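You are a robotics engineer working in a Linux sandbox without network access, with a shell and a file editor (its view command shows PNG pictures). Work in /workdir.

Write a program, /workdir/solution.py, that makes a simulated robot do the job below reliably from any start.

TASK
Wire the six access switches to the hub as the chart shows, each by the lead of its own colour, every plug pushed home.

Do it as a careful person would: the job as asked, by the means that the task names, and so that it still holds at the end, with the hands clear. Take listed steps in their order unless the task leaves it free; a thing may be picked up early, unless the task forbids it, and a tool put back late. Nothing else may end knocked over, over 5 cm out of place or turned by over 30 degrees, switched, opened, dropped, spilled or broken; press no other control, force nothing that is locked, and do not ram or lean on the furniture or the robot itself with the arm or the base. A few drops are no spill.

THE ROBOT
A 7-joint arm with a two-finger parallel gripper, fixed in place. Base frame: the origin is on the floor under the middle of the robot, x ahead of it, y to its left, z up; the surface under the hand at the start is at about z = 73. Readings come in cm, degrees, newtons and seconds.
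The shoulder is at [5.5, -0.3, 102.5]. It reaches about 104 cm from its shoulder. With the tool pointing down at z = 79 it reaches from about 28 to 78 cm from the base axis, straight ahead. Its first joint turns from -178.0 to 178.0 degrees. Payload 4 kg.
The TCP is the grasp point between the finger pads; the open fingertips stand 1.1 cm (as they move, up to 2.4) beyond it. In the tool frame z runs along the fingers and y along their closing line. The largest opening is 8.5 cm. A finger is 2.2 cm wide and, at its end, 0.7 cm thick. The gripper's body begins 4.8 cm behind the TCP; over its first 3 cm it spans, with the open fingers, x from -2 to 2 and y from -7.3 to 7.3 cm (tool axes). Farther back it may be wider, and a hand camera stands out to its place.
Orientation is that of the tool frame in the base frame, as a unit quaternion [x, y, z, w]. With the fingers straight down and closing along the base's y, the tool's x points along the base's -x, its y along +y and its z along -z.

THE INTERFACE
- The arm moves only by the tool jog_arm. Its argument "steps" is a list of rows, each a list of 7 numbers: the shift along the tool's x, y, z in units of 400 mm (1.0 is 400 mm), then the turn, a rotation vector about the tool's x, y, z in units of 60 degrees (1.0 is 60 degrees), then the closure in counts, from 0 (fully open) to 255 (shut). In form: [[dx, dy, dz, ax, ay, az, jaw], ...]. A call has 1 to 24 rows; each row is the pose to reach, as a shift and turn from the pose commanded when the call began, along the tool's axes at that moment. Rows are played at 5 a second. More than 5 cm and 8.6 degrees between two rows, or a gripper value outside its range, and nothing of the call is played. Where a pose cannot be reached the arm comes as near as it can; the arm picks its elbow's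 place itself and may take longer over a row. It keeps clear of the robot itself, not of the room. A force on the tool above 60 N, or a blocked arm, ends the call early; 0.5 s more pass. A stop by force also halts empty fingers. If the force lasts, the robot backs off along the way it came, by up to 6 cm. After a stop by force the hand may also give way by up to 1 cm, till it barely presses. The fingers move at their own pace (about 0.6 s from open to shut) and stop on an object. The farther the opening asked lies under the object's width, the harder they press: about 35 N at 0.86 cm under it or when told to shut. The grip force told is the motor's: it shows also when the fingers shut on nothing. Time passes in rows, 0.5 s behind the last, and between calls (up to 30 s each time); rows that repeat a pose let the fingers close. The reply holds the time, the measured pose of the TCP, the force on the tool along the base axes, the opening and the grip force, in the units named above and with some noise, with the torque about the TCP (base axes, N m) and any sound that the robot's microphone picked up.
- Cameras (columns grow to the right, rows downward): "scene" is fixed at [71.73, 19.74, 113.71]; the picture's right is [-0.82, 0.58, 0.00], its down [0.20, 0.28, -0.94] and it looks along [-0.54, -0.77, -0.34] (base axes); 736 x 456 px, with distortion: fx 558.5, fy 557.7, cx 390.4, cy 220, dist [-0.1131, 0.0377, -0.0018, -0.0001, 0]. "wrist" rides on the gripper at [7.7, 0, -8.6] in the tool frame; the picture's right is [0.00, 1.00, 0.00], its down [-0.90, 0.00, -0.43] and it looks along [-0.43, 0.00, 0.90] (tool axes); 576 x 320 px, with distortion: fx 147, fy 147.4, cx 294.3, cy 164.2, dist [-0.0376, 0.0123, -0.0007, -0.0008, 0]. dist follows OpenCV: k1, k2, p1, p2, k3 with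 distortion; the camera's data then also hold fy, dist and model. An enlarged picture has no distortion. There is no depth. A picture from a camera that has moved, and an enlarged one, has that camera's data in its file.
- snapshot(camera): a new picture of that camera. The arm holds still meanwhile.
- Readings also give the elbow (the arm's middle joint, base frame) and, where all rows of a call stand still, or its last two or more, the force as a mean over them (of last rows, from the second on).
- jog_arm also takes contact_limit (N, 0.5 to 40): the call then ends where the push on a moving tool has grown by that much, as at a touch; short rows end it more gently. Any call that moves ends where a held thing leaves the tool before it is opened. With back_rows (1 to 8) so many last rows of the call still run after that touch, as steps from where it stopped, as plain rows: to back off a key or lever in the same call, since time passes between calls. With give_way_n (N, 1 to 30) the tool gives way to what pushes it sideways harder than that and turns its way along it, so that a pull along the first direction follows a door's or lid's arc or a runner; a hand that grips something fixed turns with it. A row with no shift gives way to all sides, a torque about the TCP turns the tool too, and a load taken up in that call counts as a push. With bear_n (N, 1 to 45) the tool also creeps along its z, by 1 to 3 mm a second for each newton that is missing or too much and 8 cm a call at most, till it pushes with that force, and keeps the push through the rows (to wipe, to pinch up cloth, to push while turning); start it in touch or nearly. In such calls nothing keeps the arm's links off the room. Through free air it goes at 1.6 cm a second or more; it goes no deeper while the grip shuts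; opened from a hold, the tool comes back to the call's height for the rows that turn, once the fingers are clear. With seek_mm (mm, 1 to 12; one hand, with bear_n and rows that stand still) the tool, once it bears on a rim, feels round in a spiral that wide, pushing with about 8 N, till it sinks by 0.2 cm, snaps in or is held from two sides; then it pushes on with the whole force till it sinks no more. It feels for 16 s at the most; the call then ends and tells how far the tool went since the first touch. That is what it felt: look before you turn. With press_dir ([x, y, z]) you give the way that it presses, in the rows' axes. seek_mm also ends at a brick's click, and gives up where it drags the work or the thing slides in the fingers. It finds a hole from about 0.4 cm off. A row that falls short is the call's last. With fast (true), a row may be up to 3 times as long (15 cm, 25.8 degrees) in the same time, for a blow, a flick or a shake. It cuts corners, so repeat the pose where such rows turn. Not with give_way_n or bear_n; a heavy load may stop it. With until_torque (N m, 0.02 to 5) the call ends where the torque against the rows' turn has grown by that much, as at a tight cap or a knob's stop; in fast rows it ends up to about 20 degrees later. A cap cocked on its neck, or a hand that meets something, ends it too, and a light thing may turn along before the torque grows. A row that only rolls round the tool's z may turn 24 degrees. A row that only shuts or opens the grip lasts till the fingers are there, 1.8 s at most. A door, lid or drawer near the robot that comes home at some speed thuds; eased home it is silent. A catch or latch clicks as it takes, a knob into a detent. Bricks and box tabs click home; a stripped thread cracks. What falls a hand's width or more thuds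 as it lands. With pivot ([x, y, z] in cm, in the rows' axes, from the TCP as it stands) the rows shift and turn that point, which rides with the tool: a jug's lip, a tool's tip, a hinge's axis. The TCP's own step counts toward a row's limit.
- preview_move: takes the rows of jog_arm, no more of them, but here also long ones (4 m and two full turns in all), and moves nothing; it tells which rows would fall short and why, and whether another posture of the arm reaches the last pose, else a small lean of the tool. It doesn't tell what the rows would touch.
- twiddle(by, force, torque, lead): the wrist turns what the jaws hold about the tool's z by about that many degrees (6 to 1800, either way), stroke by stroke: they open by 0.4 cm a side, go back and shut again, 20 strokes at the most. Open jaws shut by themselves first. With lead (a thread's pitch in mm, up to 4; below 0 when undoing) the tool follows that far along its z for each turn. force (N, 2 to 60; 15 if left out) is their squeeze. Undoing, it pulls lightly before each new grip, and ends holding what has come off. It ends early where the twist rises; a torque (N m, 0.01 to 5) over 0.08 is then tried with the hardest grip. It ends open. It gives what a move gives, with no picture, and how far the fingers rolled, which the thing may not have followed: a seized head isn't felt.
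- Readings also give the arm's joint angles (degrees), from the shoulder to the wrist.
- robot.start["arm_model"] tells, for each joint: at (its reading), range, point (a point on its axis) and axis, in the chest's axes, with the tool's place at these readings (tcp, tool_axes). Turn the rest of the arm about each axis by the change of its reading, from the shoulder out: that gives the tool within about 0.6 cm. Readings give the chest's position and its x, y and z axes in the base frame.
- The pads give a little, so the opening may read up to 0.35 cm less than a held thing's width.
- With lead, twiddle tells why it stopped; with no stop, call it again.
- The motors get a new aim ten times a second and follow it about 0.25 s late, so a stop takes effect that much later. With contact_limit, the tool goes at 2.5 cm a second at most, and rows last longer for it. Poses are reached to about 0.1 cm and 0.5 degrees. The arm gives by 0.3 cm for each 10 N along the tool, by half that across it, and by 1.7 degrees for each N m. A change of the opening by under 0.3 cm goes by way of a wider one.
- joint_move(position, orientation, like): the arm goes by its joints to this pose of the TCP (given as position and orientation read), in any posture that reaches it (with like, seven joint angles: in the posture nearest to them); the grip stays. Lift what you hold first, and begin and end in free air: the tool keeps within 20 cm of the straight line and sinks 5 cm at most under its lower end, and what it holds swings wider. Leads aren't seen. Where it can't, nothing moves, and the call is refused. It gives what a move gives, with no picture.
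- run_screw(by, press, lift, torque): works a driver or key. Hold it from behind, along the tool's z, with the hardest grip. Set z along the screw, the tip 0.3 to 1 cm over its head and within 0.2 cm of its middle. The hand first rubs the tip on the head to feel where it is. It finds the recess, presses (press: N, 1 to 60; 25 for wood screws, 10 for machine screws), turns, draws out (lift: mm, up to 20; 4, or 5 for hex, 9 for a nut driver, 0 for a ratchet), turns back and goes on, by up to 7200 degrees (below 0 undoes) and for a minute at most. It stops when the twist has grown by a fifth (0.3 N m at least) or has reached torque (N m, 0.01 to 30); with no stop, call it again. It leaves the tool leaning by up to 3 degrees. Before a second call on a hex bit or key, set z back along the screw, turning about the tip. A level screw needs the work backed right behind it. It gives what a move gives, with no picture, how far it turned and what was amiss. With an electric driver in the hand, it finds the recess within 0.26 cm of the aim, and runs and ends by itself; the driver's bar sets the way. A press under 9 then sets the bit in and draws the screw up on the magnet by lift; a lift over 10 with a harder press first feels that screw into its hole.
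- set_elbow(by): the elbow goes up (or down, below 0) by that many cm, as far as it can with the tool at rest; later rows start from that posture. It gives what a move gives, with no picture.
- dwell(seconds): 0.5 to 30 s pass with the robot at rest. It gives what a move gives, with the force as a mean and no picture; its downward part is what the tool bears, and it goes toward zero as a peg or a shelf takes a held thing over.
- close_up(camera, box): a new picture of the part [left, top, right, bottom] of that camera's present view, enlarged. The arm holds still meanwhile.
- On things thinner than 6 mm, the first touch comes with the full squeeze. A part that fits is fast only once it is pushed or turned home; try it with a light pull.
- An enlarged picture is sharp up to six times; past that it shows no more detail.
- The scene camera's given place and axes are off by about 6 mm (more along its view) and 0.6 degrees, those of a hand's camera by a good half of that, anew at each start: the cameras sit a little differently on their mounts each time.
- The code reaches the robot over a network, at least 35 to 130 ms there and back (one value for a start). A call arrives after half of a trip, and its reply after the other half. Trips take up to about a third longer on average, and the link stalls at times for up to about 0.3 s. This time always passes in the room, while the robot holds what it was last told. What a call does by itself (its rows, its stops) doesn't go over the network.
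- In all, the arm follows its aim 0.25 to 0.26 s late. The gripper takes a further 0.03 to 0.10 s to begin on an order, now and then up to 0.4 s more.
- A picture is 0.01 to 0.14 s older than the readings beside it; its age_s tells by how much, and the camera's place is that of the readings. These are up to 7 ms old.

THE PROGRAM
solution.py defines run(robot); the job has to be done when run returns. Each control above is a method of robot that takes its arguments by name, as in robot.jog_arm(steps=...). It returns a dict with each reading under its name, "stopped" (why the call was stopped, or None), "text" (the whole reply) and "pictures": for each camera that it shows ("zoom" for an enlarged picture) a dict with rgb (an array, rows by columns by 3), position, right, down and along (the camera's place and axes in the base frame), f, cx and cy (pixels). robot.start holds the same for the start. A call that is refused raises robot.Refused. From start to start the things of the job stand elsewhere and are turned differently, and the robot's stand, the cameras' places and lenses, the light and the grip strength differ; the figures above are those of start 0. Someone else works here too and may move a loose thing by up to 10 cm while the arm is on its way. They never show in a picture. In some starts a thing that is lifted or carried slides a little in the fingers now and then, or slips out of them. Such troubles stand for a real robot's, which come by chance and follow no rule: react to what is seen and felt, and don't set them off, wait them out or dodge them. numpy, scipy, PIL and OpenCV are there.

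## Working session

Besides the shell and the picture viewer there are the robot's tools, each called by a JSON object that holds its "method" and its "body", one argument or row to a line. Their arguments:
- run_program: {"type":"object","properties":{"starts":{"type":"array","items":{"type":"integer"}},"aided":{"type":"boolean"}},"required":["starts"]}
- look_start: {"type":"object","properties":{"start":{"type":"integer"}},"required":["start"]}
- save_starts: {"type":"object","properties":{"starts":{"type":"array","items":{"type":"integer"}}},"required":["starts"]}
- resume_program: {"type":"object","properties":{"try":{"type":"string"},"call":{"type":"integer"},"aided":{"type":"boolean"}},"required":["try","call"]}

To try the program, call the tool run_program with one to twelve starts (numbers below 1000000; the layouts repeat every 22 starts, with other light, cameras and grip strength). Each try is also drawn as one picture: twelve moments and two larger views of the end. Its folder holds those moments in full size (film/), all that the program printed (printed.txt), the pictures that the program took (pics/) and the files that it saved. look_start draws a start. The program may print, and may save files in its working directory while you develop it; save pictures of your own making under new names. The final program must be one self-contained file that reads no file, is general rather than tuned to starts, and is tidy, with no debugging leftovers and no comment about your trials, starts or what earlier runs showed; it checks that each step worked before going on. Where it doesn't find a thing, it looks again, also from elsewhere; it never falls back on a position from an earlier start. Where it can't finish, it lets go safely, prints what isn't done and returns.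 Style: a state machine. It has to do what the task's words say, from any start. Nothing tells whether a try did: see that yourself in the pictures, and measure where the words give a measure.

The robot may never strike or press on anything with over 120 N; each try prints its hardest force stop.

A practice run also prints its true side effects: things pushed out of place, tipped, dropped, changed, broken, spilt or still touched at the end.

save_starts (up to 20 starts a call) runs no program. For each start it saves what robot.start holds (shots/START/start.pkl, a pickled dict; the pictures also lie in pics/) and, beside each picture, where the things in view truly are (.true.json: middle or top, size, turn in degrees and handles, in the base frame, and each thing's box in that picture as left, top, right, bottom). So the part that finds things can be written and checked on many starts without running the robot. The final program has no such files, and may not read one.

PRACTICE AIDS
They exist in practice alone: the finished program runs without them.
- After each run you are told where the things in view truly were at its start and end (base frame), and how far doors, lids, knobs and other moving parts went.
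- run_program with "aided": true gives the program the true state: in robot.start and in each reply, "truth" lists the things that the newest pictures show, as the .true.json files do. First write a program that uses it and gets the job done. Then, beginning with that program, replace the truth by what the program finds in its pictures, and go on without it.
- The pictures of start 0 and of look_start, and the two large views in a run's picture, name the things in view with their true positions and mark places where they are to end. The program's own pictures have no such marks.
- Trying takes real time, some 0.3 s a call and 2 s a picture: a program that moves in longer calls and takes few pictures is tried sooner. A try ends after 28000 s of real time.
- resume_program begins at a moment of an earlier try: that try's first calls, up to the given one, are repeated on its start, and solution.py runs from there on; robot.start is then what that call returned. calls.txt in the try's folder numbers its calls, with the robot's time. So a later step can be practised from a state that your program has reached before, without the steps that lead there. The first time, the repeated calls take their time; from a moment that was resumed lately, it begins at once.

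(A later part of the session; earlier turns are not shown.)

```bash
cd /workdir && sed -n 1,380p src/g_job.py
```

```text
# ---------------------------------------------------------------- the job

class State(Enum):
    FIND_ROW = auto()
    MEASURE_SOCKETS = auto()
    READ_CHART = auto()
    SURVEY = auto()
    CHOOSE = auto()
    PICK = auto()
    PINCH = auto()
    FREE = auto()
    CARRY = auto()
    INSERT = auto()
    RELEASE = auto()
    PUT_DOWN = auto()
    INSPECT = auto()
    SEAT = auto()
    UNPLUG = auto()
    PARK = auto()
    DONE = auto()


# Where the pin is tried, along and across the hand's lean; the camera tells the first less well.
DABS = ((0, 0), (0.17, 0), (-0.17, 0), (0, 0.16), (0, -0.16), (0.34, 0), (-0.34, 0), (0.2, 0.16), (-0.2, -0.16),
        (0.2, -0.16), (-0.2, 0.16))


def socket_name(index):
    return f"hub socket {index + 1}" if index < 6 else f"the {COLOURS[index - 6]} switch"


def row_frame(caps, shoulder):
    """The middle of a row of caps, its direction, and the direction away from the robot."""
    points = np.array(list(caps.values()))
    middle = points.mean(0)
    across = np.linalg.svd(points - middle)[2][0]
    away = np.cross(UP, across)
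    sign = np.sign(away @ (middle - shoulder))
    return middle, sign * across, sign * away


class Job:
    """Each state is a method of the same name that returns the next state."""

    def __init__(self, robot):
        self.robot, self.arm = robot, Arm(robot)
        self.scene = View(robot.start["pictures"]["scene"])
        self.bench = self.chart = self.leads = self.room = None
        self.colour = self.plug = self.socket = self.grasp = self.held = self.lifted = self.berth = None
        self.plugged, self.doubtful, self.checked, self.unproven = {}, set(), set(), set()
        self.setbacks = Counter()
        self.tried = []

    def run(self, state=State.FIND_ROW):
        while state is not State.DONE:
            log("STATE", state.name, clock(self.arm))
            try:
                state = getattr(self, state.name.lower())()
            except Exception as error:
                log("EXCEPTION", __import__("traceback").format_exc())
                print(f"The step {state.name} broke off: {error}")
                state = self.recover(state)

    def recover(self, state):
        """Lets go safely after a step has broken off; returns the state to go on with."""
        if state is State.PARK:
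            return State.DONE
        if state in (State.CARRY, State.INSERT):
            return State.PUT_DOWN
        if state in (State.PICK, State.PINCH, State.FREE, State.RELEASE, State.PUT_DOWN, State.SEAT, State.UNPLUG):
            self.back_off(RELEASE_WIDTH)
        if not self.again("errors", 5):
            return State.PARK
        return State.SURVEY if self.chart else State.FIND_ROW

    def again(self, what, times):
        """Counts a repetition; True while there have been no more than so many."""
        self.setbacks[what] += 1
        return self.setbacks[what] <= times

    def travel(self, goal, *then, height=None):
        """Goes up, across above the leads and down to a pose, in a posture that also suits the poses after it."""
        arm = self.arm
        if height is None:
            height = max(TABLE_Z + 15, self.room.top + 5 if self.room else 0)
        behind = [(arm.pose, arm.joints)]
        for pose, joints in plan_route(arm, self.chart, goal, arm.best_posture(goal, *then)[0], height):
            if not (arm.swing(pose, joints) or arm.go(pose, limit=6)) or np.linalg.norm(arm.force) > 8:
                log("TRAVEL FAILED", len(behind), arm.reply["stopped"], arm.pose.place, pose.place, goal.place, arm.joints, joints, arm.force)
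                for step in reversed(behind):
                    arm.swing(*step)
                return False
            behind.append((pose, joints))
        return True

    def scene_view(self):
        return View(self.robot.snapshot(camera="scene")["pictures"]["scene"])

    # ------------------------------------------------------------ getting to know the bench

    def find_row(self):
        arm = self.arm
        caps = find_caps(self.scene, TABLE_Z)
        for yaw, tilt, distance in ((0, 10, 38), (0, 0, 44), (25, 18, 40), (-25, 18, 40), (0, 25, 42)):
            if len(caps) < 2:
                caps = self.scan_for_caps()
            if len(caps) < 2:
                break
            middle, _, away = row_frame(caps, arm.shoulder)
            pose = arm.aimed_at(middle, heading(away) + yaw, tilt, distance)
            self.travel(arm.within_reach(pose), height=TABLE_Z + 28)
            caps = in_line({**caps, **find_caps(arm.snapshot(), TABLE_Z)})
            if len(caps) == len(COLOURS):
                self.bench = self.rough_bench(caps, yaw, tilt)
                if self.bench:
                    return State.MEASURE_SOCKETS
        print("The switches and the hub were not found.")
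        return State.PARK

    def scan_for_caps(self):
        arm, caps = self.arm, {}
        for bearing in heading(arm.pose.place - arm.shoulder) + np.array([0, -35, 35, 70]):
            place = np.r_[(arm.shoulder + 38 * level(bearing))[:2], TABLE_Z + 36]
            self.travel(Pose(place, tool_axes(bearing, 10)), height=place[2])
            caps = max(caps, in_line({**caps, **find_caps(arm.snapshot(), TABLE_Z)}), key=len)
        return caps

    def rough_bench(self, caps, yaw, tilt):
        arm = self.arm
        middle, across, away = row_frame(caps, arm.shoulder)
        self.travel(arm.within_reach(arm.aimed_at(middle, heading(away) + yaw, tilt, 33)))
        view = arm.close_up(box_around([middle - 12 * across, middle + 12 * across], 5))
        hub = find_hub(view, middle + (HUB_HEIGHT - CAP_HEIGHT) * UP, across)
        if hub is None:
            return None
        sockets = {}
        for side in (-1, 1):
            group = {colour: cap for colour, cap in caps.items() if side * (cap - middle) @ across > 0}
            view = arm.close_up(box_around(list(group.values()), 7))
            for colour, cap in group.items():
                guess = cap + CAP_TO_SOCKET * away + (BLOCK_HEIGHT - CAP_HEIGHT) * UP
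                found = find_socket(view, guess, colour, 2.5)
                sockets[colour] = guess if found is None else found
        return Bench([*hub, *(sockets[colour] for colour in range(len(COLOURS)))])

    def measure_sockets(self):
        arm, bench = self.arm, self.bench
        groups = bench.groups()
        spread = 15 * self.setbacks["sockets"]
        for group, yaw, tilt in ((0, 0, 0), (0, 70, 15), (1, 80, -10), (1, 0, -12), (2, 10, 0), (2, -75, 15),
                                 (1, -90, 30)):
            pose = arm.aimed_at(bench.sockets[groups[group]].mean(0), heading(bench.away) + yaw + spread, tilt, 23)
            pose = arm.within_reach(pose)
            if arm.strain(pose) < 1 and self.travel(pose, height=TABLE_Z + 12):
                before = arm.pose  # dev
                arm.jog([arm.pose])
                log("settle", (arm.pose.place - before.place).round(2), before.turn_to(arm.pose).round(2), (pose.place - before.place).round(2), arm.joints.round())
                for sockets in (bench.sockets[group] for group in groups):
                    wide = arm.wide_view()
                    if wide.sees(sockets.mean(0), 20) and unit(wide.place - sockets.mean(0))[2] > 0.55:
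                        bench.look(arm.close_up(box_around(sockets, 2)), 1.2)
        if len(bench.sightings) >= 25:
            arm.mount, misses = bench.adjust(arm.mount)
            log("calib", len(misses), misses.mean(), misses.max(), [bench.times_seen(k) for k in range(12)])
            log("sockets", bench.sockets.tolist())
            log("mount", arm.mount.tolist())
            if np.median(misses) < 0.04:
                return State.READ_CHART
        if self.again("sockets", 2):
            return State.FIND_ROW
        print("The sockets could not be measured.")
        return State.PARK

    def read_chart(self):
        arm, bench = self.arm, self.bench
        self.scene = self.scene_view()
        for yaw, tilt, distance, margin in ((0, 50, 42, 0), (20, 45, 38, 10), (-20, 45, 38, 10), (0, 35, 45, 10)):
            box = [bench.point(x, y, z) for x in (-36 - margin, 26 + margin) for y, z in ((28 - margin, 0), (46, 24))]
            pose = arm.aimed_at(bench.point(-5, 38, 13), heading(bench.away) + yaw, tilt, distance)
            self.travel(arm.within_reach(pose))
            chart = read_chart(arm.mosaic(box, 3.6), bench)
            if chart:
                break
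        else:
            chart = read_chart(View(zoom_on(self.robot, "scene", self.scene, box)), bench)
        log("chart", chart and [*map(float, chart.foot), heading(chart.across)])
        log("wiring", chart and chart.wiring)
        self.chart = chart or self.chart
        if self.chart is None:
            print("The chart could not be read.")
            return State.PARK
        return State.SURVEY

    # ------------------------------------------------------------ deciding

    def survey(self):
        arm, bench = self.arm, self.bench
        if self.chart.has_moved(self.scene, self.scene_view()) and self.again("chart", 3):
            return State.READ_CHART
        stations = [Pose.holding(arm.lens_place, bench.point(across, away, 39), heading(bench.away), tilt)
                    for across, away, tilt in ((-17, 4, 14), (0, 22, -4), (15, 4, 14))]
        if np.linalg.norm(stations[2].place - arm.pose.place) < np.linalg.norm(stations[0].place - arm.pose.place):
            stations.reverse()
        views = []
        for station in stations:
            if not self.travel(arm.within_reach(station)):
                return State.SURVEY if self.again("travel", 4) else State.PARK
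            views.append(arm.mosaic([bench.point(x, y) for x in (-46, 46) for y in (-13, 35)]))
        keep_survey(self, views)
        self.doubtful = {index for index in self.plugged if socket_is_bare(views, bench.sockets[index])}
        self.leads = Leads(views, bench, self.chart)
        self.room = Room(bench, self.chart, set(self.plugged), self.leads.points)
        return State.CHOOSE

    def open_sockets(self, colour):
        """The sockets that a lead has yet to go into, its switch's first."""
        return [index for index in (6 + colour, self.chart.wiring[colour]) if index not in self.plugged]

    def loose_plugs(self, colour):
        standing = [self.bench.sockets[index] for index, own in self.plugged.items() if own == colour]
        plugs = [plug for plug in self.leads.plugs[colour]
                 if all(distance_to_segment(plug.middle, socket, socket + 3 * UP) > 1.0 for socket in standing)]
        return [settled(plug, self.bench.table_z, 0.3) for plug in plugs]

    def anchor(self, colour):
        """Where the other end of a lead is held by a socket, or None."""
        return next((self.bench.sockets[index] + (BARREL_LENGTH + RELIEF_LENGTH) * UP
                     for index, own in self.plugged.items() if own == colour), None)

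    def is_astray(self, colour):
        """Whether a lead that is not yet begun lies over the row, where others would pin it down."""
        _, away, height = self.bench.local(self.leads.lines[colour]).T
        return self.anchor(colour) is None and self.setbacks["astray", colour] < 4 \
            and np.sum(away < np.where(height > 1.8, 4.0, 1.5)) > 1

    def blocker(self, socket):
        """The hub socket of another lead whose cable lies on this socket, or None."""
        mouth = self.bench.sockets[socket] + CABLE_RADIUS * UP
        return next((index for index, own in self.plugged.items()
                     if index < 6 and self.room.trees[own].query(mouth)[0] < 0.7), None)

    def rank(self, colour):
        """Low for the lead that should come next: one astray, one begun, else the nearest that lies under no other.

        A lead whose sockets are close together waits, as its slack may fall over other sockets.
        """
        bench = self.bench
        distance = np.mean(np.abs(bench.local(self.room.cables[colour])[:, 1]))
        covers = sum(bool(self.open_sockets(other)) for other in self.leads.covered_by[colour])
        slack = np.linalg.norm(bench.sockets[6 + colour] - bench.sockets[self.chart.wiring[colour]]) < 11
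        return 0.15 * distance + 3 * covers + 2.8 * slack + 1.2 * self.setbacks[colour] \
            + 9 * len(self.open_sockets(colour)) - 20 * self.is_astray(colour)

    def choose(self):
        if len(self.plugged) == len(self.bench.sockets):
            self.doubtful = set(self.plugged)
        if self.doubtful - self.checked:
            return State.INSPECT
        if len(self.plugged) == len(self.bench.sockets) or not self.again("rounds", 70):
            return State.PARK
        least, best = np.inf, None
        for rank, colour in sorted((self.rank(colour), colour) for colour in range(len(COLOURS))
                                   if self.open_sockets(colour) and len(self.leads.lines[colour])):
            log("  rank", COLOURS[colour], round(rank, 1), self.leads.covered_by[colour])
            for cost, *move in self.moves_for(colour, least - rank):
                if rank + cost < least:
                    least, best, self.colour = rank + cost, move, colour
        if best is None:
            return State.SURVEY if self.again("no move", 2) else State.PARK
        state, self.plug, self.socket, self.grasp = best
        self.setbacks["astray", self.colour] += self.is_astray(self.colour)
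        log("chosen", state.name, COLOURS[self.colour], self.bench.local(self.grasp.pose.place).round(1), "to", self.socket, "cost", round(self.grasp.cost, 2), "tilt", round(self.grasp.pose.tilt))
        return state

    def plan_pick(self, room, plug, socket):
        """The best grasp of a plug for this socket; with no socket, for shifting it."""
        if socket is None:
            return plan_shallow_grasp(self.arm, room, plug)
        return plan_grasp(self.arm, room, plug, hold_costs(plan_berths(self.arm, room, socket, plug.colour)))

    def plan_put_down(self, colour, taken_at, held):
        """Where to lay an end of a lead that was taken with the hand at this pose, or None."""
        anchor = self.anchor(colour)
        ends = self.leads.lines[colour][[0, -1]] if anchor is None else [anchor]
        other_end = max(ends, key=lambda end: np.linalg.norm(end - taken_at.place))
        return plan_laying(self.arm, self.room, held, held.carried_to(taken_at), other_end, anchor is not None)

    def options_for(self, colour):
        """What might be done next with a lead, the likeliest first: rows of penalty, state, plug and socket.

        The end towards its switch goes first, since the other way round the cable curls about the hub's plug.  An end
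        that can't be taken for plugging is shifted; so is one that is astray, or that would be dragged into the chart.
        The last resort is to pull a plug out again.
        """
        sockets, outward = self.open_sockets(colour), self.outward(colour)
        plugs = sorted(self.loose_plugs(colour)[:len(sockets)], key=lambda plug: -plug.middle @ outward)
        if len(plugs) < len(sockets) and plugs and (plugs[0].middle - self.room.cables[colour].mean(0)) @ outward < 0:
            plugs.insert(0, None)
        first, second = [*plugs, None, None][:2]
        if self.chart.catches(self.room.cables[colour]):
            return [(4, State.FREE, plug, None) for plug in plugs
                    if plug and abs((plug.middle - self.chart.foot) @ self.chart.across) > CHART_WIDTH / 2]
        if second and self.chart.is_behind(second.middle):
            return [(2.5, State.PICK, second, None), (3, State.PINCH, second, None), (8, State.PICK, first, sockets[0])]
        if first and self.chart.is_behind(first.middle):
            second = None
        shifts = [(2.5, State.PICK, first, None), (3, State.PINCH, first, None)]
        if self.is_astray(colour):
            return [*shifts, (7, State.PICK, second, None)]
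        if self.setbacks["refused", sockets[0]] and self.blocker(sockets[0]) is not None:
            return [(0, State.UNPLUG, None, self.blocker(sockets[0])), (4, State.PICK, first, sockets[0])]
        return [(0, State.PICK, first, sockets[0]), *shifts, (8, State.PICK, second, sockets[-1]),
                *((9, State.UNPLUG, None, index) for index, own in self.plugged.items() if own == colour)]

    def outward(self, colour):
        """The direction in which the end of a lead lies that is to be taken first."""
        bench = self.bench
        return -bench.away if self.is_astray(colour) else np.sign(bench.local(bench.sockets[6 + colour])[0]) * bench.across

    def moves_for(self, colour, budget):
        """The options for a lead that can be carried out for less than `budget`: cost, state, plug, socket, grasp."""
        arm, room, moves = self.arm, self.room, []
        for penalty, state, plug, socket in self.options_for(colour):
            if penalty >= min([budget, *(move[0] for move in moves)]):
                break
            if state is State.UNPLUG:
                grasp = self.setbacks["unplug", socket] < 2 and best_berth(arm, room, socket, self.plugged[socket])
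            elif state is State.FREE:
                grasp = self.setbacks["free", colour] < 3 and plan_freeing(arm, room, plug)
            elif state is State.PINCH:
                grasp = plan_pinch(arm, room, colour, self.cable_from(colour, plug), self.anchor(colour), self.tried)
            else:
                grasp = plug and self.plan_pick(room, plug, socket)
                penalty += 1.5 * sum(np.linalg.norm(plug.middle - place) < 1 for place in self.tried) if grasp else 0
            log("  move", COLOURS[colour], penalty, state.name, plug and state is State.PICK and (self.bench.local(plug.middle).round(1), round(wrap(heading(plug.way) - heading(self.bench.across))), round(plug.pitch)), grasp and (round(float(grasp.width), 1), round(float(grasp.cost), 2), round(float(overhang(grasp.held)), 1)))
            if grasp and (socket is not None or state is State.FREE or self.plan_put_down(colour, grasp.pose, grasp.held)):
                moves.append((penalty + grasp.cost, state, plug, socket, grasp))
        return moves

    def cable_from(self, colour, plug):
        """The line of a lead's cable from this plug on; with no plug, from the end that is to be taken next."""
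        points, line, anchor = self.room.cables[colour], self.leads.lines[colour], self.anchor(colour)
        if plug:
            return trace_cable(points[distance_to_segment(points, plug.face, plug.tail) > 1.0], plug.tail)
        if anchor is not None:
            return trace_cable(points, anchor)[::-1]
        return line if (line[0] - line[-1]) @ self.outward(colour) > 0 else line[::-1]

    # ------------------------------------------------------------ taking a plug

    def setback(self, why, weight=1):
        print(f"{COLOURS[self.colour]} lead: {why}")
        self.setbacks[self.colour] += weight

    def steer(self, pose, point, tolerance):
        """Goes to a pose, and trims it till this point of the tool frame is where it should be."""
        arm = self.arm
        arm.go(pose, step=1.5)
        for _ in range(10):
            miss = pose.to_base(point) - arm.pose.to_base(point)
            if np.linalg.norm(miss * [1, 1, 0.4]) < tolerance:
                return True
            arm.go(arm.pose.shifted(0.8 * miss) if arm.pose.is_near(pose, 1, 0.8) else pose)
        return np.linalg.norm(miss) < 3 * tolerance

    def look_closely(self, plug, grasp):
        """Two close views of a plug, from either side of it and above the leads; None if the hand can't get there."""
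        arm, room = self.arm, self.room
        for height in (8, 11, 14, 18, 22):
            back = max((height + 13) * np.tan(np.radians(grasp.pose.tilt - 29)) - 4, 4)
            over = grasp.pose.shifted(height * UP - back * level(grasp.pose.yaw))
            poses = [over.shifted(aside * level(over.yaw + 90)) for aside in (-7, -3.5, 0, 3.5, 7)]
            poses = [pose for pose in poses if arm.strain(pose, grasp.pose) < 1
                     and room.hand_clearance([pose], grasp.width) > 0.8]
            if room.brush([*poses, grasp.pose.shifted(height * UP)], grasp.width) < 0.1:
                break
        poses = sorted(poses[:1] + poses[-1:], key=lambda pose: np.linalg.norm(pose.place - arm.pose.place))
        views = []
        for pose in poses or [grasp.pose.shifted(height * UP)]:
            if not (arm.go(pose) if views else self.travel(pose, *poses, grasp.pose)):
```

```bash
cd /workdir && sed -n 380,700p src/g_job.py; cat src/x_dev.py
```

```text
            if not (arm.go(pose) if views else self.travel(pose, *poses, grasp.pose)):
                return None
            views.append(arm.close_up(box_around([plug.face, plug.tail], 2.3)))
        log("look", height, len(poses), arm.joints.round())
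        return views

    def take(self, grasp):
        """Brings the open fingers down on a lead and shuts them; False if something is in their way."""
        arm = self.arm
        self.checked.clear()
        if abs(arm.width - grasp.width) > 0.15:
            arm.grip(grasp.width)
        arm.go(grasp.pose.shifted((arm.pose.place[2] - grasp.pose.place[2]) * UP), grasp.pose.shifted(3 * UP), step=2.5)
        if self.steer(grasp.pose.shifted(1.3 * UP), FINGER_CORNER, 0.1):
            arm.go(arm.pose.shifted((grasp.pose.place[2] - arm.pose.place[2] - 0.03) * UP), step=0.3, limit=3)
        log("down", (arm.pose.place - grasp.pose.place).round(2), "w", arm.width, round(grasp.width, 1), arm.force, bool(arm.reply["stopped"]))
        if arm.pose.place[2] > grasp.pose.place[2] + 0.25:
            self.setback("something is in the fingers' way")
            return False
        arm.grip(0)
        return True

    def lift(self, grasp):
        self.grasp, self.held = grasp, grasp.held
        self.arm.go(self.arm.pose.shifted(4 * UP), step=1)

    def back_off(self, width):
        """Opens the fingers and draws them back."""
        arm = self.arm
        arm.grip(width)
        arm.go(arm.pose.shifted(4 * UP), step=1)
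        self.withdraw()
        return State.SURVEY

    def pick(self):
        arm, table_z = self.arm, self.bench.table_z
        self.tried.append(self.plug.middle)
        arm.grip(self.grasp.width)
        views = self.look_closely(self.plug, self.grasp)
        plug = views and fit_loose_plug(views, self.plug)
        if plug: log("refit", (plug.middle - self.plug.middle).round(2), "z", round(plug.middle[2] - table_z, 2), "pitch", round(plug.pitch, 1), "yaw", round(wrap(heading(plug.way) - heading(self.plug.way)), 1), "fit", round(plug.score, 2))  # dev
        if not plug or plug.score < 0.55:
            self.setback("the plug is not where it was seen")
            return State.SURVEY
        room = self.room.with_cables(cables_near(views, plug.middle, table_z))
        grasp = self.plan_pick(room, settled(plug, table_z, 0.13), self.socket)
        log("regrasp", grasp and (float(round(grasp.cost, 2)), float(round(grasp.width, 1)), round(grasp.pose.tilt)))
        if grasp is None or grasp.cost > self.grasp.cost + 2:
            self.setback("there is no room for the fingers")
            return State.SURVEY
        if not self.take(grasp):
            return self.back_off(grasp.width)
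        if abs(arm.width - 2 * BARREL_RADIUS) > 0.15:
            self.setback("the fingers did not shut on the plug alone")
            return self.back_off(grasp.width)
        self.lift(grasp)
        if self.socket is None:
            log("shallow", arm.width)
            return State.PUT_DOWN
        self.measure_hold(self.held)
        self.lifted, self.setbacks["attempts"] = self.held, 0
        return State.CARRY

    def pinch(self):
        arm, grasp = self.arm, self.grasp
        self.tried.append(grasp.pose.to_base(FINGER_CORNER * UP))
        arm.grip(grasp.width)
        if not self.travel(grasp.pose.shifted(8 * UP), grasp.pose) or not self.take(grasp):
            return self.back_off(grasp.width)
        log("pinched", arm.width)
        if arm.width < 0.6 * CABLE_RADIUS:
            self.setback("the fingers missed the cable")
            return self.back_off(grasp.width)
        self.lift(grasp)
        return State.PUT_DOWN

    def free(self):
        """Draws a cable out from under the chart's card.  A plain pull would tow the chart, so the fingers wind it.

        After a whole turn the plug is laid in front of the chart; after less, farther out, with room for a better grasp.
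        """
        arm, chart, grasp = self.arm, self.chart, self.grasp
        path, short = winding_path(arm, self.room, grasp)
        self.setbacks["free", self.colour] += 1
        arm.grip(grasp.width)
        if not self.travel(grasp.pose.shifted(8 * UP), grasp.pose, *path) or not self.take(grasp):
            return self.back_off(grasp.width)
        log("freeing grip", arm.width, arm.joints.round(), arm.force); peek(self, "00")
        wound = [arm.pose]
        for pose in path:
            if not (self.holds_plug() and arm.go(pose, step=0.5)):
                break
            wound.append(pose)
            log("wind", len(wound), arm.force, (np.array(arm.reply["torque"]) @ arm.pose.axes).round(2), arm.width, arm.joints.round()); (len(wound) % 3 == 1 or pose is path[-1]) and peek(self, f"{len(wound):02d}")
        if not self.holds_plug():
            self.setback("the plug slipped out")
        whole = short + 10 * (len(path) - len(wound)) < 30
        shift = 6 * chart.forward if whole else 3.5 * chart.side_of(grasp.pose.place) * chart.across
        for count, pose in enumerate(reversed(wound)):
            arm.go(pose.shifted(count / len(path) * shift + 0.1 * UP), step=0.5)
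            count % 4 == 0 and log("unwind", count, arm.force, arm.width, arm.joints.round()); count % 10 == 9 and peek(self, f"u{count:02d}")
        state = self.back_off(grasp.width)
        peek(self, "z")
        return state

    def holds_plug(self):
        return self.arm.width > 2 * BARREL_RADIUS - 0.3

    def measure_hold(self, expected, steady=True):
        """Measures how the plug sits in the fingers; False if it isn't seen there."""
        arm = self.arm
        guess = expected.carried_to(arm.pose)
        plug = fit_held_plug(arm.close_up([guess.at(2.3), guess.at(-4.3)]), guess, arm.pose.axes[:, 1], steady)
        log_hold(arm, guess, plug)  # dev
        if plug:
            self.held = plug.seen_from(arm.pose)
        return plug is not None

    # ------------------------------------------------------------ plugging it in

    def carry(self):
        arm, bench = self.arm, self.bench
        berth = plan_plugging(arm, self.room, self.socket, self.held)
        if berth is None or not self.again("attempts", 3):
            self.setback("the plug did not go in" if berth else "there is no way to stand over its socket", 4)
            self.setbacks["refused", self.socket] += 1
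            return State.PUT_DOWN
        self.berth = berth.pose
        waiting = stand_off(bench, self.berth).shifted((self.setbacks["attempts"] - 1) * UP)
        arrived = self.travel(waiting, self.berth, self.berth.backed(5), height=bench.table_z + 15)
        log("berth lean", round(wrap(self.berth.yaw - heading(bench.away))), "tilt", round(self.berth.tilt), "cost", round(berth.cost, 2), arm.joints.round())
        if not self.holds_plug():
            self.setback("the plug slipped out")
            return self.back_off(3.0)
        return State.INSERT if arrived else State.CARRY

    def gap(self):
        """How far the held plug's face is above its socket."""
        return self.held.carried_to(self.arm.pose).face[2] - self.bench.sockets[self.socket, 2]

    def pin_at(self, offset):
        """The hand that has the plug upright with the tip of its pin that far from the socket's middle."""
        pose = plugging_pose(self.bench.sockets[self.socket] + offset, self.held, self.berth.yaw)
        return pose.shifted(-PIN_LENGTH * pose.axes @ self.held.way)

    def find_hole(self):
        """Brings the pin in from the side and dabs it on the socket, then around it, till it sinks in."""
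        arm, yaw = self.arm, self.berth.yaw
        arm.go(self.pin_at(2.5 * self.bench.away + 0.7 * UP), self.pin_at(0.7 * UP), step=1)
        for ahead, aside in DABS:
            self.steer(self.pin_at(ahead * level(yaw) + aside * level(yaw + 90) + 0.3 * UP), self.held.at(PIN_LENGTH), 0.05)
            arm.press(6, 8)
            log("dab", ahead, aside, round(self.gap(), 2), ((arm.pose.to_base(self.held.at(PIN_LENGTH)) - self.bench.sockets[self.socket]) @ np.array([level(yaw), level(yaw + 90)]).T).round(2), arm.force)
            if self.gap() < PIN_LENGTH - 0.35:
                return True
            arm.go(arm.pose.shifted(0.6 * UP))
        return False

    def push_home(self):
        """Pushes the held plug down, harder if it isn't home at once; True if it was heard to snap in."""
        arm = self.arm
        arm.heard = ""
        for force in (14, 21):
            arm.press(force, 8)
            log("push", round(self.gap(), 2), ((self.held.carried_to(arm.pose).face - self.bench.sockets[self.socket]) @ np.array([level(self.berth.yaw), level(self.berth.yaw + 90)]).T).round(2), arm.force, arm.heard)
            if "snap" in arm.heard and self.gap() < 0.04:
                break
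        return "snap" in arm.heard

    def insert(self):
        arm = self.arm
        if not self.measure_hold(self.lifted, steady=self.setbacks["attempts"] != 2):
            return State.CARRY
        berth = plugging_pose(self.bench.sockets[self.socket], self.held, self.berth.yaw)
        if self.room.hand_clearance([berth], arm.width, self.socket) < 0.15 or arm.strain(berth) >= 1:
            log("berth unfit")
            return State.CARRY
        if self.find_hole() and self.push_home():
            self.plugged[self.socket] = self.colour
            return State.RELEASE
        film(self, f"failed{self.setbacks['attempts']}")
        arm.go(arm.pose.shifted(2.5 * UP), step=0.5)
        return State.CARRY

    def release(self):
        arm = self.arm
        arm.grip(RELEASE_WIDTH)
        arm.go(arm.pose.backed(1), step=0.5)
        arm.go(arm.pose.backed(5), step=0.5, limit=5)
        socket = self.bench.sockets[self.socket]  # dev
        log("released", arm.force, arm.reply["stopped"], "gap", standing_gap(arm.close_up([socket - 1.5 * UP, socket + 5.5 * UP]), socket, self.colour))
        film(self, "released")
        self.withdraw()
        return State.SURVEY

    def withdraw(self):
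        """Lifts the hand out of the leads; where one of them holds it, it goes back and tries from a little aside."""
        arm, bench, start = self.arm, self.bench, self.arm.pose
        for shift in (0 * UP, -6 * start.axes[:, 2], 3 * UP - 6 * bench.away, 2 * UP + 6 * bench.across,
                      2 * UP - 6 * bench.across):
            aside = start.shifted(shift)
            if not shift.any() or arm.strain(aside) < 1 and self.room.hand_clearance([aside], arm.width) > 0.5:
                above = arm.within_reach(aside.shifted((bench.table_z + 26 - aside.place[2]) * UP))
                if arm.go(aside, above, step=2, limit=6) or not arm.stopped:
                    return
                log("SNAGGED", shift, bench.local(arm.pose.place), arm.force, arm.reply["stopped"])
                film(self, f"snagged{shift.sum():.0f}")
                arm.go(start, step=2)

    def put_down(self):
        arm, bench, anchor = self.arm, self.bench, self.anchor(self.colour)
        pose = self.plan_put_down(self.colour, self.grasp.pose, self.held)
        lift = np.clip(overhang(self.held) + 9, 11, 24 if anchor is None else 16)
        log("lay", pose and (bench.local(pose.place).round(1), round(wrap(pose.yaw - heading(bench.across)))), "over", round(overhang(self.held), 1))
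        if pose and self.travel(pose.shifted(3 * UP), pose, height=bench.table_z + lift):
            arm.go(pose.shifted(0.1 * UP), step=0.4, limit=4)
        state = self.back_off(3.0)
        film(self, "laid")
        return state

    # ------------------------------------------------------------ finishing

    def measure_gaps(self, group):
        """How far the plugs in these sockets stand out; one that no view shows well is left out."""
        arm, bench, gaps = self.arm, self.bench, {}
        target = bench.sockets[group].mean(0) + 2 * UP
        stations = []
        for lean, tilt in product(range(-120, 121, 15), (-35, -25, -10)):
            pose = arm.aimed_at(target, heading(bench.away) + lean, tilt, 24)
            if arm.strain(pose) < 0.9 and self.room.hand_clearance([pose], arm.width) > 2:
                stations.append((abs(lean) / 40 + (tilt + 35) / 15 + 5 * self.room.brush([pose], arm.width), pose))
        for _ in range(4):
            if len(gaps) == len(group) or not stations:
                break
            pose = min(stations, key=lambda station: station[0])[1]
            stations = [station for station in stations if abs(wrap(station[1].yaw - pose.yaw)) > 20]
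            if not self.travel(pose):
                continue
            for index in set(group) - set(gaps):
                socket = bench.sockets[index]
                gap = standing_gap(arm.close_up([socket - 1.5 * UP, socket + 5.5 * UP]), socket, self.plugged[index])
                if gap is not None:
                    gaps[index] = gap
            log("inspect", round(wrap(pose.yaw - heading(bench.away))), round(pose.tilt), {int(k): round(float(g), 2) for k, g in gaps.items()})
        return gaps

    def inspect(self):
        for group in self.bench.groups():
            group = [index for index in group if index in self.doubtful - self.checked]
            gaps = self.measure_gaps(group) if group else {}
            for index in group:
                self.unproven.discard(index)
                if gaps.get(index, np.inf) > SEATED_GAP:
                    self.socket, self.colour = index, self.plugged[index]
                    self.grasp = best_berth(self.arm, self.room, index, self.colour)
                    if self.grasp and self.again(("seat", index), 2 if index in gaps else 1):
                        self.grasp.pose = self.grasp.pose.shifted(gaps.get(index, 0) * UP)
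                        return State.SEAT
                    self.unproven.add(index)
                self.checked.add(index)
        return State.CHOOSE

    def take_standing(self):
        """Shuts the fingers on the plug that stands in the socket; False if they don't get there or find none."""
        arm, self.held, self.berth = self.arm, self.grasp.held, self.grasp.pose
        self.checked.clear()
        arm.grip(RELEASE_WIDTH)
        if not self.travel(self.berth.backed(6), self.berth):
            return False
        self.steer(self.berth.backed(2), FINGER_CORNER, 0.1)
        if not arm.go(self.berth, step=0.4, limit=6):
            log("seat stopped", (arm.pose.place - self.berth.place).round(2), arm.force)
            return False
        arm.grip(0)
        log("seat", self.socket, arm.width)
        if not self.holds_plug():
            self.setback("a plug has come out")
            del self.plugged[self.socket]
        return self.holds_plug()

    def seat(self):
        """Pushes on a plug that stands out of its socket or is not seen there."""
        if self.take_standing():
            self.push_home()
        return State.RELEASE

    def unplug(self):
        """Pulls a plug out again, to free its own lead or the socket of another, which then comes first."""
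        arm, colour = self.arm, self.plugged[self.socket]
        self.setbacks["unplug", self.socket] += 1
        self.setbacks[colour] = self.setbacks[self.colour] + 4 * (colour != self.colour)
        self.colour = colour
        if not self.take_standing():
            return State.RELEASE
        arm.go(arm.pose.shifted(3 * UP), step=0.3)
        log("unplugged", arm.width, arm.force)
        if not self.holds_plug():
            self.setback("the fingers slipped off the plug")
            return State.RELEASE
        self.measure_hold(self.held)
        del self.plugged[self.socket]
        return State.PUT_DOWN

    def park(self):
        arm = self.arm
        bearing = heading((self.bench.origin if self.bench else arm.pose.place) - arm.shoulder)
        self.travel(Pose(np.r_[(arm.shoulder + 40 * level(bearing))[:2], TABLE_Z + 34], tool_axes(bearing, 0)))
        log("home", sorted(self.plugged))
        missing = [socket_name(index) for index in range(2 * len(COLOURS)) if index not in self.plugged]
        print(f"Not done: no plug in {', '.join(missing)}." if missing else "All six leads are plugged in.")
        for index in self.unproven & set(self.plugged):
            print(f"The plug in {socket_name(index)} is not seen to be home.")
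        return State.DONE


def run(robot):
    Job(robot).run()
import pickle, time
np.set_printoptions(precision=3, suppress=True, linewidth=250)
_LOG = []
_N = [0]
_T0 = time.time()
def log(*a):
    _LOG.append(" ".join(str(x) for x in a))
    with open("log.txt", "a") as f: f.write(_LOG[-1] + "\n")
_print = print
def print(*a):
    log("PRINT", *a); _print(*a)
def clock(arm): return f"t={arm.reply.get('clock')} real={time.time()-_T0:.0f}"
def keep_survey(job, views):
    _N[0] += 1
    log("survey", _N[0])
    pickle.dump(dict(home=dict(job.plugged), views=[dict(jpg=cv2.imencode('.png', v.rgb[:, :, ::-1])[1], position=v.told_place, right=v.told_axes[0], down=v.told_axes[1], along=v.told_axes[2], f=v.focal[0], cx=v.centre[0], cy=v.centre[1]) for v in views]), open(f"survey{_N[0]:02d}.pkl", "wb"))
def film(job, tag):
    b = job.bench
    z = zoom_on(job.robot, "scene", job.scene, [b.point(x, y, z) for x in (-36, 36) for y in (-8, 22) for z in (0, 16)])
    cv2.imwrite(f"f{_N[0]:02d}_{tag}.png", z["rgb"][:, :, ::-1])

def log_hold(arm, guess, plug):
    if plug is None: return log("hold", None, "w", arm.width)
    change, normal = plug.at(PIN_LENGTH) - guess.at(PIN_LENGTH), np.cross(arm.pose.axes[:, 1], guess.way)
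    log("hold", "tip", np.round([change @ guess.way, change @ normal, change @ arm.pose.axes[:, 1]], 2), "tilt", np.degrees([plug.way @ normal, plug.way @ arm.pose.axes[:, 1]]).round(1), "fit", round(plug.score, 2), "w", arm.width)

def peek(job, tag):
    ch = job.chart
    z = zoom_on(job.robot, "scene", job.scene, [ch.point(x, 0) + y * ch.forward + h * UP for x in (10, 33) for y in (-5, 6) for h in (-1, 4)])
    cv2.imwrite(f"p_{job.setbacks['free', job.colour]}{tag}.png", z["rgb"][:, :, ::-1])
```

```bash
cd /workdir && cat src/b_arm.py; cat src/d_chart.py
```

```text
# ---------------------------------------------------------------- the arm

@dataclass
class Pose:
    """A place of the TCP and the tool's axes there."""
    place: np.ndarray
    axes: np.ndarray

    @classmethod
    def holding(cls, point, target, yaw, tilt):
        """The pose of this yaw and tilt that has a point of the tool frame at `target`."""
        axes = tool_axes(yaw, tilt)
        return cls(target - axes @ point, axes)

    @property
    def yaw(self):
        return heading([-self.axes[1, 1], self.axes[0, 1]])

    @property
    def tilt(self):
        return angle_between(self.axes[:, 2], -UP)

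    def shifted(self, by):
        return Pose(self.place + by, self.axes)

    def backed(self, by):
        return self.shifted(-by * self.axes[:, 2])

    def turn_to(self, other):
        return Rotation.from_matrix(self.axes.T @ other.axes).as_rotvec(degrees=True)

    def is_near(self, other, distance, angle):
        return np.linalg.norm(other.place - self.place) <= distance and np.linalg.norm(self.turn_to(other)) <= angle

    def path_to(self, other, step):
        """Poses on the straight way to another, at most `step` cm and 8 degrees apart; this one is left out."""
        shift, spin = other.place - self.place, self.turn_to(other)
        count = int(max(np.linalg.norm(shift) / step, np.linalg.norm(spin) / 8)) + 1
        return [Pose(self.place + share * shift, self.axes @ Rotation.from_rotvec(np.radians(share * spin)).as_matrix())
                for share in np.arange(1, count + 1) / count]

    def to_base(self, points):
        return self.place + np.asarray(points) @ self.axes.T

    def to_tool(self, points):
        return (np.asarray(points) - self.place) @ self.axes


def ball_joint(first, bend, last):
    """The turn made by three joints in a row, as in the shoulder and the wrist."""
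    return turn(UP, first) @ turn(LEFT, bend) @ turn(UP, last)


def ball_joint_angles(turns):
    """For each of several turns both sets of angles that make it: bent one way, and bent the other."""
    angles = np.degrees([np.arctan2(turns[:, 1, 2], turns[:, 0, 2]), np.arccos(np.clip(turns[:, 2, 2], -1, 1)),
                         np.arctan2(turns[:, 2, 1], -turns[:, 2, 0])]).T
    return np.array([angles, wrap(angles * [1, -1, 1] + [180, 0, 180])])


def triangle_angle(a, b, opposite):
    return np.degrees(np.arccos(np.clip((a * a + b * b - opposite * opposite) / (2 * a * b), -1, 1)))


class Arm:
    """Moves the hand and takes the hand camera's pictures."""

    def __init__(self, robot):
        self.robot = robot
        self.mount = np.zeros(6)
        self.heard, self.stopped = "", False
        self.shoulder = np.array(robot.start["chest position"]) + [robot.start["arm_model"]["point"][0][0], 0, 0]
        self.note(robot.start)
        self.jaw = self.counts(self.width)
        self.wide = View(robot.start["pictures"]["wrist"])
        self.softness = softness(self.wide.rgb)
        log("softness", self.softness)
        self.lens_place = self.pose.to_tool(self.wide.told_place)
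        self.lens_axes = self.wide.told_axes @ self.pose.axes

    def note(self, reply):
        self.pose = Pose(np.array(reply["position"], float), Rotation.from_quat(reply["orientation"]).as_matrix())
        self.joints = np.array(reply["joint angles"], float)
        self.width = reply["grip_width"]
        self.force = np.array(reply.get("mean force", reply["contact_force"]), float)
        self.heard += " ".join(line for line in reply["text"].splitlines() if line.startswith("heard"))
        self.reply = reply  # dev

    def call(self, control, **arguments):
        """Runs one of the robot's moves; False if it was refused or stopped."""
        try:
            reply = control(**arguments)
        except self.robot.Refused as refusal:
            log("REFUSED", refusal)
            return False
        self.note(reply)
        if reply["stopped"] and "contact_limit" not in arguments: log("STOPPED", clock(self), {k: v for k, v in arguments.items() if k != "steps"}, reply["stopped"], self.pose.place, self.force)  # dev
        self.stopped = bool(reply["stopped"])
        return not self.stopped

    # ------------------------------------------------------------ postures

    def hand_at(self, joints):
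        upper = ball_joint(joints[0], joints[1], -joints[2])
        fore = upper @ turn(LEFT, joints[3])
        hand = fore @ ball_joint(-joints[4], joints[5], 180 - joints[6])
        return Pose(self.shoulder + UPPER_ARM * upper[:, 2] + FOREARM * fore[:, 2] + HAND_LENGTH * hand[:, 2], hand)

    def postures(self, pose):
        """Joint angles for a pose: one row for each bend of the wrist and each swing of the elbow."""
        span = pose.backed(HAND_LENGTH).place - self.shoulder
        length = np.linalg.norm(span)
        elbow = 180 - triangle_angle(UPPER_ARM, FOREARM, length)
        lift = angle_between(span, UP) - triangle_angle(UPPER_ARM, length, FOREARM)
        upper = turn(span / length, ELBOW_SWINGS) @ ball_joint(heading(span), lift, 0)
        shoulder = ball_joint_angles(upper)[int(lift < 0)] * [1, 1, -1]
        wrists = ball_joint_angles((upper @ turn(LEFT, elbow)).transpose(0, 2, 1) @ pose.axes)
        return np.vstack([np.column_stack([shoulder, np.full(len(wrist), elbow), wrap([0, 0, 180] + wrist * [-1, 1, -1])])
                          for wrist in wrists])

    def strains(self, poses):
        """For each posture, how near it comes to a limit or to a straight joint: 0 at ease, 1 and more out of reach."""
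        joints = np.abs(np.unwrap([self.postures(pose) for pose in poses], period=360, axis=0))
        limits = 1 - ((JOINT_LIMITS - joints) / JOINT_MARGINS).min(2)
        return np.max([limits, (60 - joints[..., 3]) / 38, (30 - joints[..., 5]) / 30], (0, 1)).clip(min=0)

    def strain(self, *poses):
        return self.strains(poses).min()

    def within_reach(self, pose):
        """This pose, moved on the level to or from the shoulder as little as it takes to reach it at ease."""
        inward = level(heading(self.shoulder - pose.place))
        poses = [pose.shifted(by * inward) for by in sorted(range(-8, 17, 2), key=abs)]
        return min(poses, key=lambda pose: max(self.strain(pose), 0.85))

    def best_posture(self, *poses):
        """The posture for the first pose that serves them all and is near the present one, and its cost."""
        joints, strains = self.postures(poses[0]), self.strains(poses)
        costs = 2 * strains ** 2 + 10 * (strains >= 1) + np.tile(ELBOW_SWINGS / 90, 2) ** 2 + 0.9 * (joints[:, 5] < 0) \
            + np.linalg.norm(joints - self.joints, axis=1) / 250
        return joints[costs.argmin()], costs.min()

    # ------------------------------------------------------------ moves

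    @staticmethod
    def counts(width):
        return float(np.clip(255 * (1 - width / 8.5), 0, 255))

    def jog(self, poses, **options):
        rows = [[*(self.pose.to_tool(pose.place) / 40).tolist(), *(self.pose.turn_to(pose) / 60).tolist(), self.jaw]
                for pose in poses]
        return self.call(self.robot.jog_arm, steps=rows, **options)

    def go(self, *route, step=4.0, limit=None):
        """Goes in straight lines; True if the hand got to the end.  With `limit` it stops at a push of that many N."""
        path = [pose for a, b in zip((self.pose, *route), route) for pose in a.path_to(b, step)]
        options = {} if limit is None else {"contact_limit": limit}
        return all(self.jog(path[k:k + 20], **options) and self.pose.is_near(path[k:k + 20][-1], 1.2, 4)
                   for k in range(0, len(path), 20))

    def swing(self, pose, joints):
        """Goes by the joints to a pose, in the posture nearest to the given one; True if the hand got there."""
        self.call(self.robot.joint_move, position=pose.place.tolist(),
                  orientation=Rotation.from_matrix(pose.axes).as_quat().tolist(), like=joints.tolist())
        if np.abs(self.joints - joints).max() > 12: log("POSTURE", self.joints.round(), joints.round())  # dev
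        return self.pose.is_near(pose, 1.2, 4)

    def press(self, force, rows):
        """Creeps straight down, for the time of so many rows, till the hand bears on something with this force."""
        self.jog([self.pose] * rows, bear_n=force, press_dir=(-self.pose.axes[2]).tolist())

    def grip(self, width):
        self.jaw = self.counts(width)
        self.jog([self.pose] * 2)

    # ------------------------------------------------------------ pictures

    def aimed_at(self, target, yaw, tilt, distance):
        """The pose from which the camera sees `target` that far off, a little above its axis and the fingers."""
        sight = unit(self.lens_axes[2] - 0.21 * self.lens_axes[1])
        return Pose.holding(self.lens_place + distance * sight, target, yaw, tilt)

    def snapshot(self):
        return View(sharpened(self.robot.snapshot(camera="wrist")["pictures"]["wrist"], self.softness), self.mount)

    def wide_view(self):
        """The hand camera's present field of view, with no new picture."""
        self.wide.told_place = self.pose.to_base(self.lens_place)
        self.wide.told_axes = self.lens_axes @ self.pose.axes.T
        self.wide.correct(self.mount)
        return self.wide

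    def close_up(self, points):
        """An enlarged picture that holds these points."""
        return View(sharpened(zoom_on(self.robot, "wrist", self.wide_view(), points), self.softness), self.mount)

    def mosaic(self, points, zoom=2.4):
        """Enlarged pictures that cover these points, joined into one."""
        wide = self.wide_view()
        pixels = np.clip(wide.project(points), 0, wide.size)
        low, high = pixels.min(0), pixels.max(0)
        counts = np.maximum(np.ceil((high - low) * zoom / wide.size - 0.15), 1).astype(int)
        step = (high - low) / counts
        tiles = [enlarge(self.robot, "wrist", wide.size, low + step * cell - 3, low + step * cell + step + 3)
                 for cell in np.ndindex(*counts)]
        tiles = [sharpened(tile, self.softness) for tile in tiles]
        focal = zoom * wide.focal[0]
        corners = np.array([(np.array([[0, 0], wide.size]) - [t["cx"], t["cy"]]) * focal / t["f"] for t in tiles])
        centre = -corners[:, 0].min(0)
        width, height = (corners[:, 1].max(0) + centre).astype(int)
        rgb = np.zeros((height, width, 3), np.uint8)
        for tile in sorted(tiles, key=lambda t: t["f"]):
            gain = focal / tile["f"]
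            warp = np.array([[gain, 0, centre[0] - gain * tile["cx"]], [0, gain, centre[1] - gain * tile["cy"]]])
            cv2.warpAffine(tile["rgb"], warp, (width, height), rgb, cv2.INTER_LINEAR, cv2.BORDER_TRANSPARENT)
        return View({**tiles[-1], "rgb": rgb, "f": focal, "cx": centre[0], "cy": centre[1]}, self.mount)


def enlarge(robot, camera, size, low, high):
    half = size / 2 * np.clip(np.max((high - low) / size), 1 / 6, 1)
    middle = np.clip((low + high) / 2, half, size - half)
    box = [int(round(edge)) for edge in (*(middle - half), *(middle + half))]
    return robot.close_up(camera=camera, box=box)["pictures"]["zoom"]


def zoom_on(robot, camera, wide, points):
    pixels = np.clip(wide.project(points), 0, wide.size)
    return enlarge(robot, camera, wide.size, pixels.min(0), pixels.max(0))


def box_around(points, margin):
    """Points that span the given ones and a margin on the level."""
    return np.concatenate([np.atleast_2d(points) + margin * level(yaw) for yaw in range(0, 360, 45)])
# ---------------------------------------------------------------- the chart

class Chart:
    """The leaning card: where it stands, and which hub socket it gives each colour."""

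    def __init__(self, foot, yaw, lean=CHART_LEAN):
        self.foot, self.across = np.asarray(foot, float), level(yaw)
        self.upward = turn(self.across, -lean) @ UP
        self.normal, self.forward = np.cross(self.across, self.upward), np.cross(self.across, UP)
        self.wiring = None

    def point(self, across, up):
        return self.foot + np.multiply.outer(across, self.across) + np.multiply.outer(up, self.upward)

    def marks(self):
        """The middle of each row's disc and the end of its line, from the top row down."""
        heights = CHART_TOP_ROW - CHART_PITCH * np.arange(6)
        return np.stack([self.point(np.full(6, x), heights) for x in (CHART_DISC_X, CHART_LINE_END_X)], 1)

    def side_of(self, point):
        return np.sign((point - self.foot) @ self.across)

    def is_behind(self, point):
        """Whether a point lies behind the line of the card's lower edge."""
        return (point - self.foot) @ self.forward < 0.3

    def catches(self, points):
        """Whether a cable comes out at the card's side, having slipped in under its lower edge."""
        across, ahead = np.array([self.across, self.forward]) @ (points - self.foot).T
        log("caught", np.sum((np.abs(np.abs(across) - CHART_WIDTH / 2 - 1.5) < 2) & (ahead < -0.2))) if np.any(ahead < 0.3) else None
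        return np.sum((np.abs(np.abs(across) - CHART_WIDTH / 2 - 1.5) < 2) & (ahead < -0.2)) > 15

    def has_moved(self, before, now):
        """Whether two pictures of a fixed camera show the card's colours in other places; some may be hidden."""
        face = Sheet(self.foot, self.across, self.upward, np.array([-0.5, 0.5]) * CHART_WIDTH, (0, CHART_HEIGHT), 0.3)
        before, now = (view.lookup(view.labels, face.grid(), -1) for view in (before, now))
        log("chart match", np.sum((before == now) & (now >= 0)), np.sum(before >= 0), np.sum(now >= 0))
        return np.sum((before == now) & (now >= 0)) < 0.4 * min(np.sum(before >= 0), np.sum(now >= 0)) - 30

    def clearance(self, points):
        """Distance to the card, with the space behind it counted as part of it."""
        offset = np.asarray(points) - self.foot
        front = offset @ self.normal
        outside = [np.abs(offset @ self.across) - CHART_WIDTH / 2, offset @ self.upward - CHART_HEIGHT,
                   np.maximum(front, -front - 16)]
        return np.linalg.norm(np.maximum(outside, 0), axis=0) + np.minimum(np.max(outside, 0), 0)

    def numeral_scores(self, view, row):
        """How well the numeral in a row's box matches each of 1 to 6."""
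        middle = self.point(CHART_BOX_X, CHART_TOP_ROW - CHART_PITCH * row)
        sheet = Sheet(middle, self.across, -self.upward, (-1.6, 1.6), (-1.9, 1.9), 0.1)
        ink = -view.sample(sheet.grid()).astype(np.float32).mean(2)
        scores = []
        for glyph in NUMERALS:
            pattern = np.array([[mark == "#" for mark in line] for line in glyph.split()], np.float32)
            pattern = cv2.GaussianBlur(cv2.resize(pattern, None, fx=2, fy=2), (0, 0), 0.7)
            scores.append(cv2.matchTemplate(ink, pattern, cv2.TM_CCOEFF_NORMED).max())
        return scores


def chart_rows(view):
    """For each colour seen as a disc with a line to its right: the pixels of the disc and of the line's end."""
    rows = {}
    for colour in range(len(COLOURS)):
        mask = cv2.morphologyEx((view.labels == colour).astype(np.uint8), cv2.MORPH_CLOSE, np.ones((1, 7), np.uint8))
        count, parts, stats, _ = cv2.connectedComponentsWithStats(mask)
        for part in sorted(range(1, count), key=lambda k: -stats[k, cv2.CC_STAT_WIDTH])[:6]:
            shape = (parts == part).astype(np.uint8)
            depth = cv2.distanceTransform(shape, cv2.DIST_L2, 5)
            middle = np.argwhere(depth > 0.6 * depth.max()).mean(0)[::-1]
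            pixels = np.argwhere(shape)[:, ::-1]
            end = pixels[pixels[:, 0] == pixels[:, 0].max()].mean(0)
            if depth.max() > 4 and 7 < (end[0] - middle[0]) / depth.max() < 24 \
                    and middle[0] - pixels[:, 0].min() < 2.5 * depth.max() and len(pixels) < 16 * depth.max() ** 2:
                rows[colour] = (middle, end)
                break
    return rows


def read_chart(view, bench):
    """The chart as this picture shows it, or None if it can't be read for certain."""
    rows = chart_rows(view)
    if len(rows) < len(COLOURS):
        return None
    colours = sorted(rows, key=lambda colour: rows[colour][0][1])
    pixels = np.array([rows[colour] for colour in colours])

    def misses(x):
        return (view.project(Chart(x[:3], *x[3:]).marks()) - pixels).ravel() / view.scale(start[:3])

    start = np.r_[bench.point(0, 32, CHART_FOOT), heading(bench.across), CHART_LEAN]
    fit = least_squares(lambda x: np.r_[misses(x) / 0.15, (x - start)[[2, 4]] / [0.3, 1]], start, loss="soft_l1")
    if np.median(np.abs(misses(fit.x))) > 0.3:
        return None
    chart = Chart(fit.x[:3], *fit.x[3:])
    scores = np.array([chart.numeral_scores(view, row) for row in range(6)])
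    numerals = linear_sum_assignment(-scores)[1]
    if scores[np.arange(6), numerals].min() < 0.6 or np.sum(scores.argmax(1) == numerals) < 5:
        return None
    chart.wiring = {colour: int(numeral) for colour, numeral in zip(colours, numerals)}
    return chart
```

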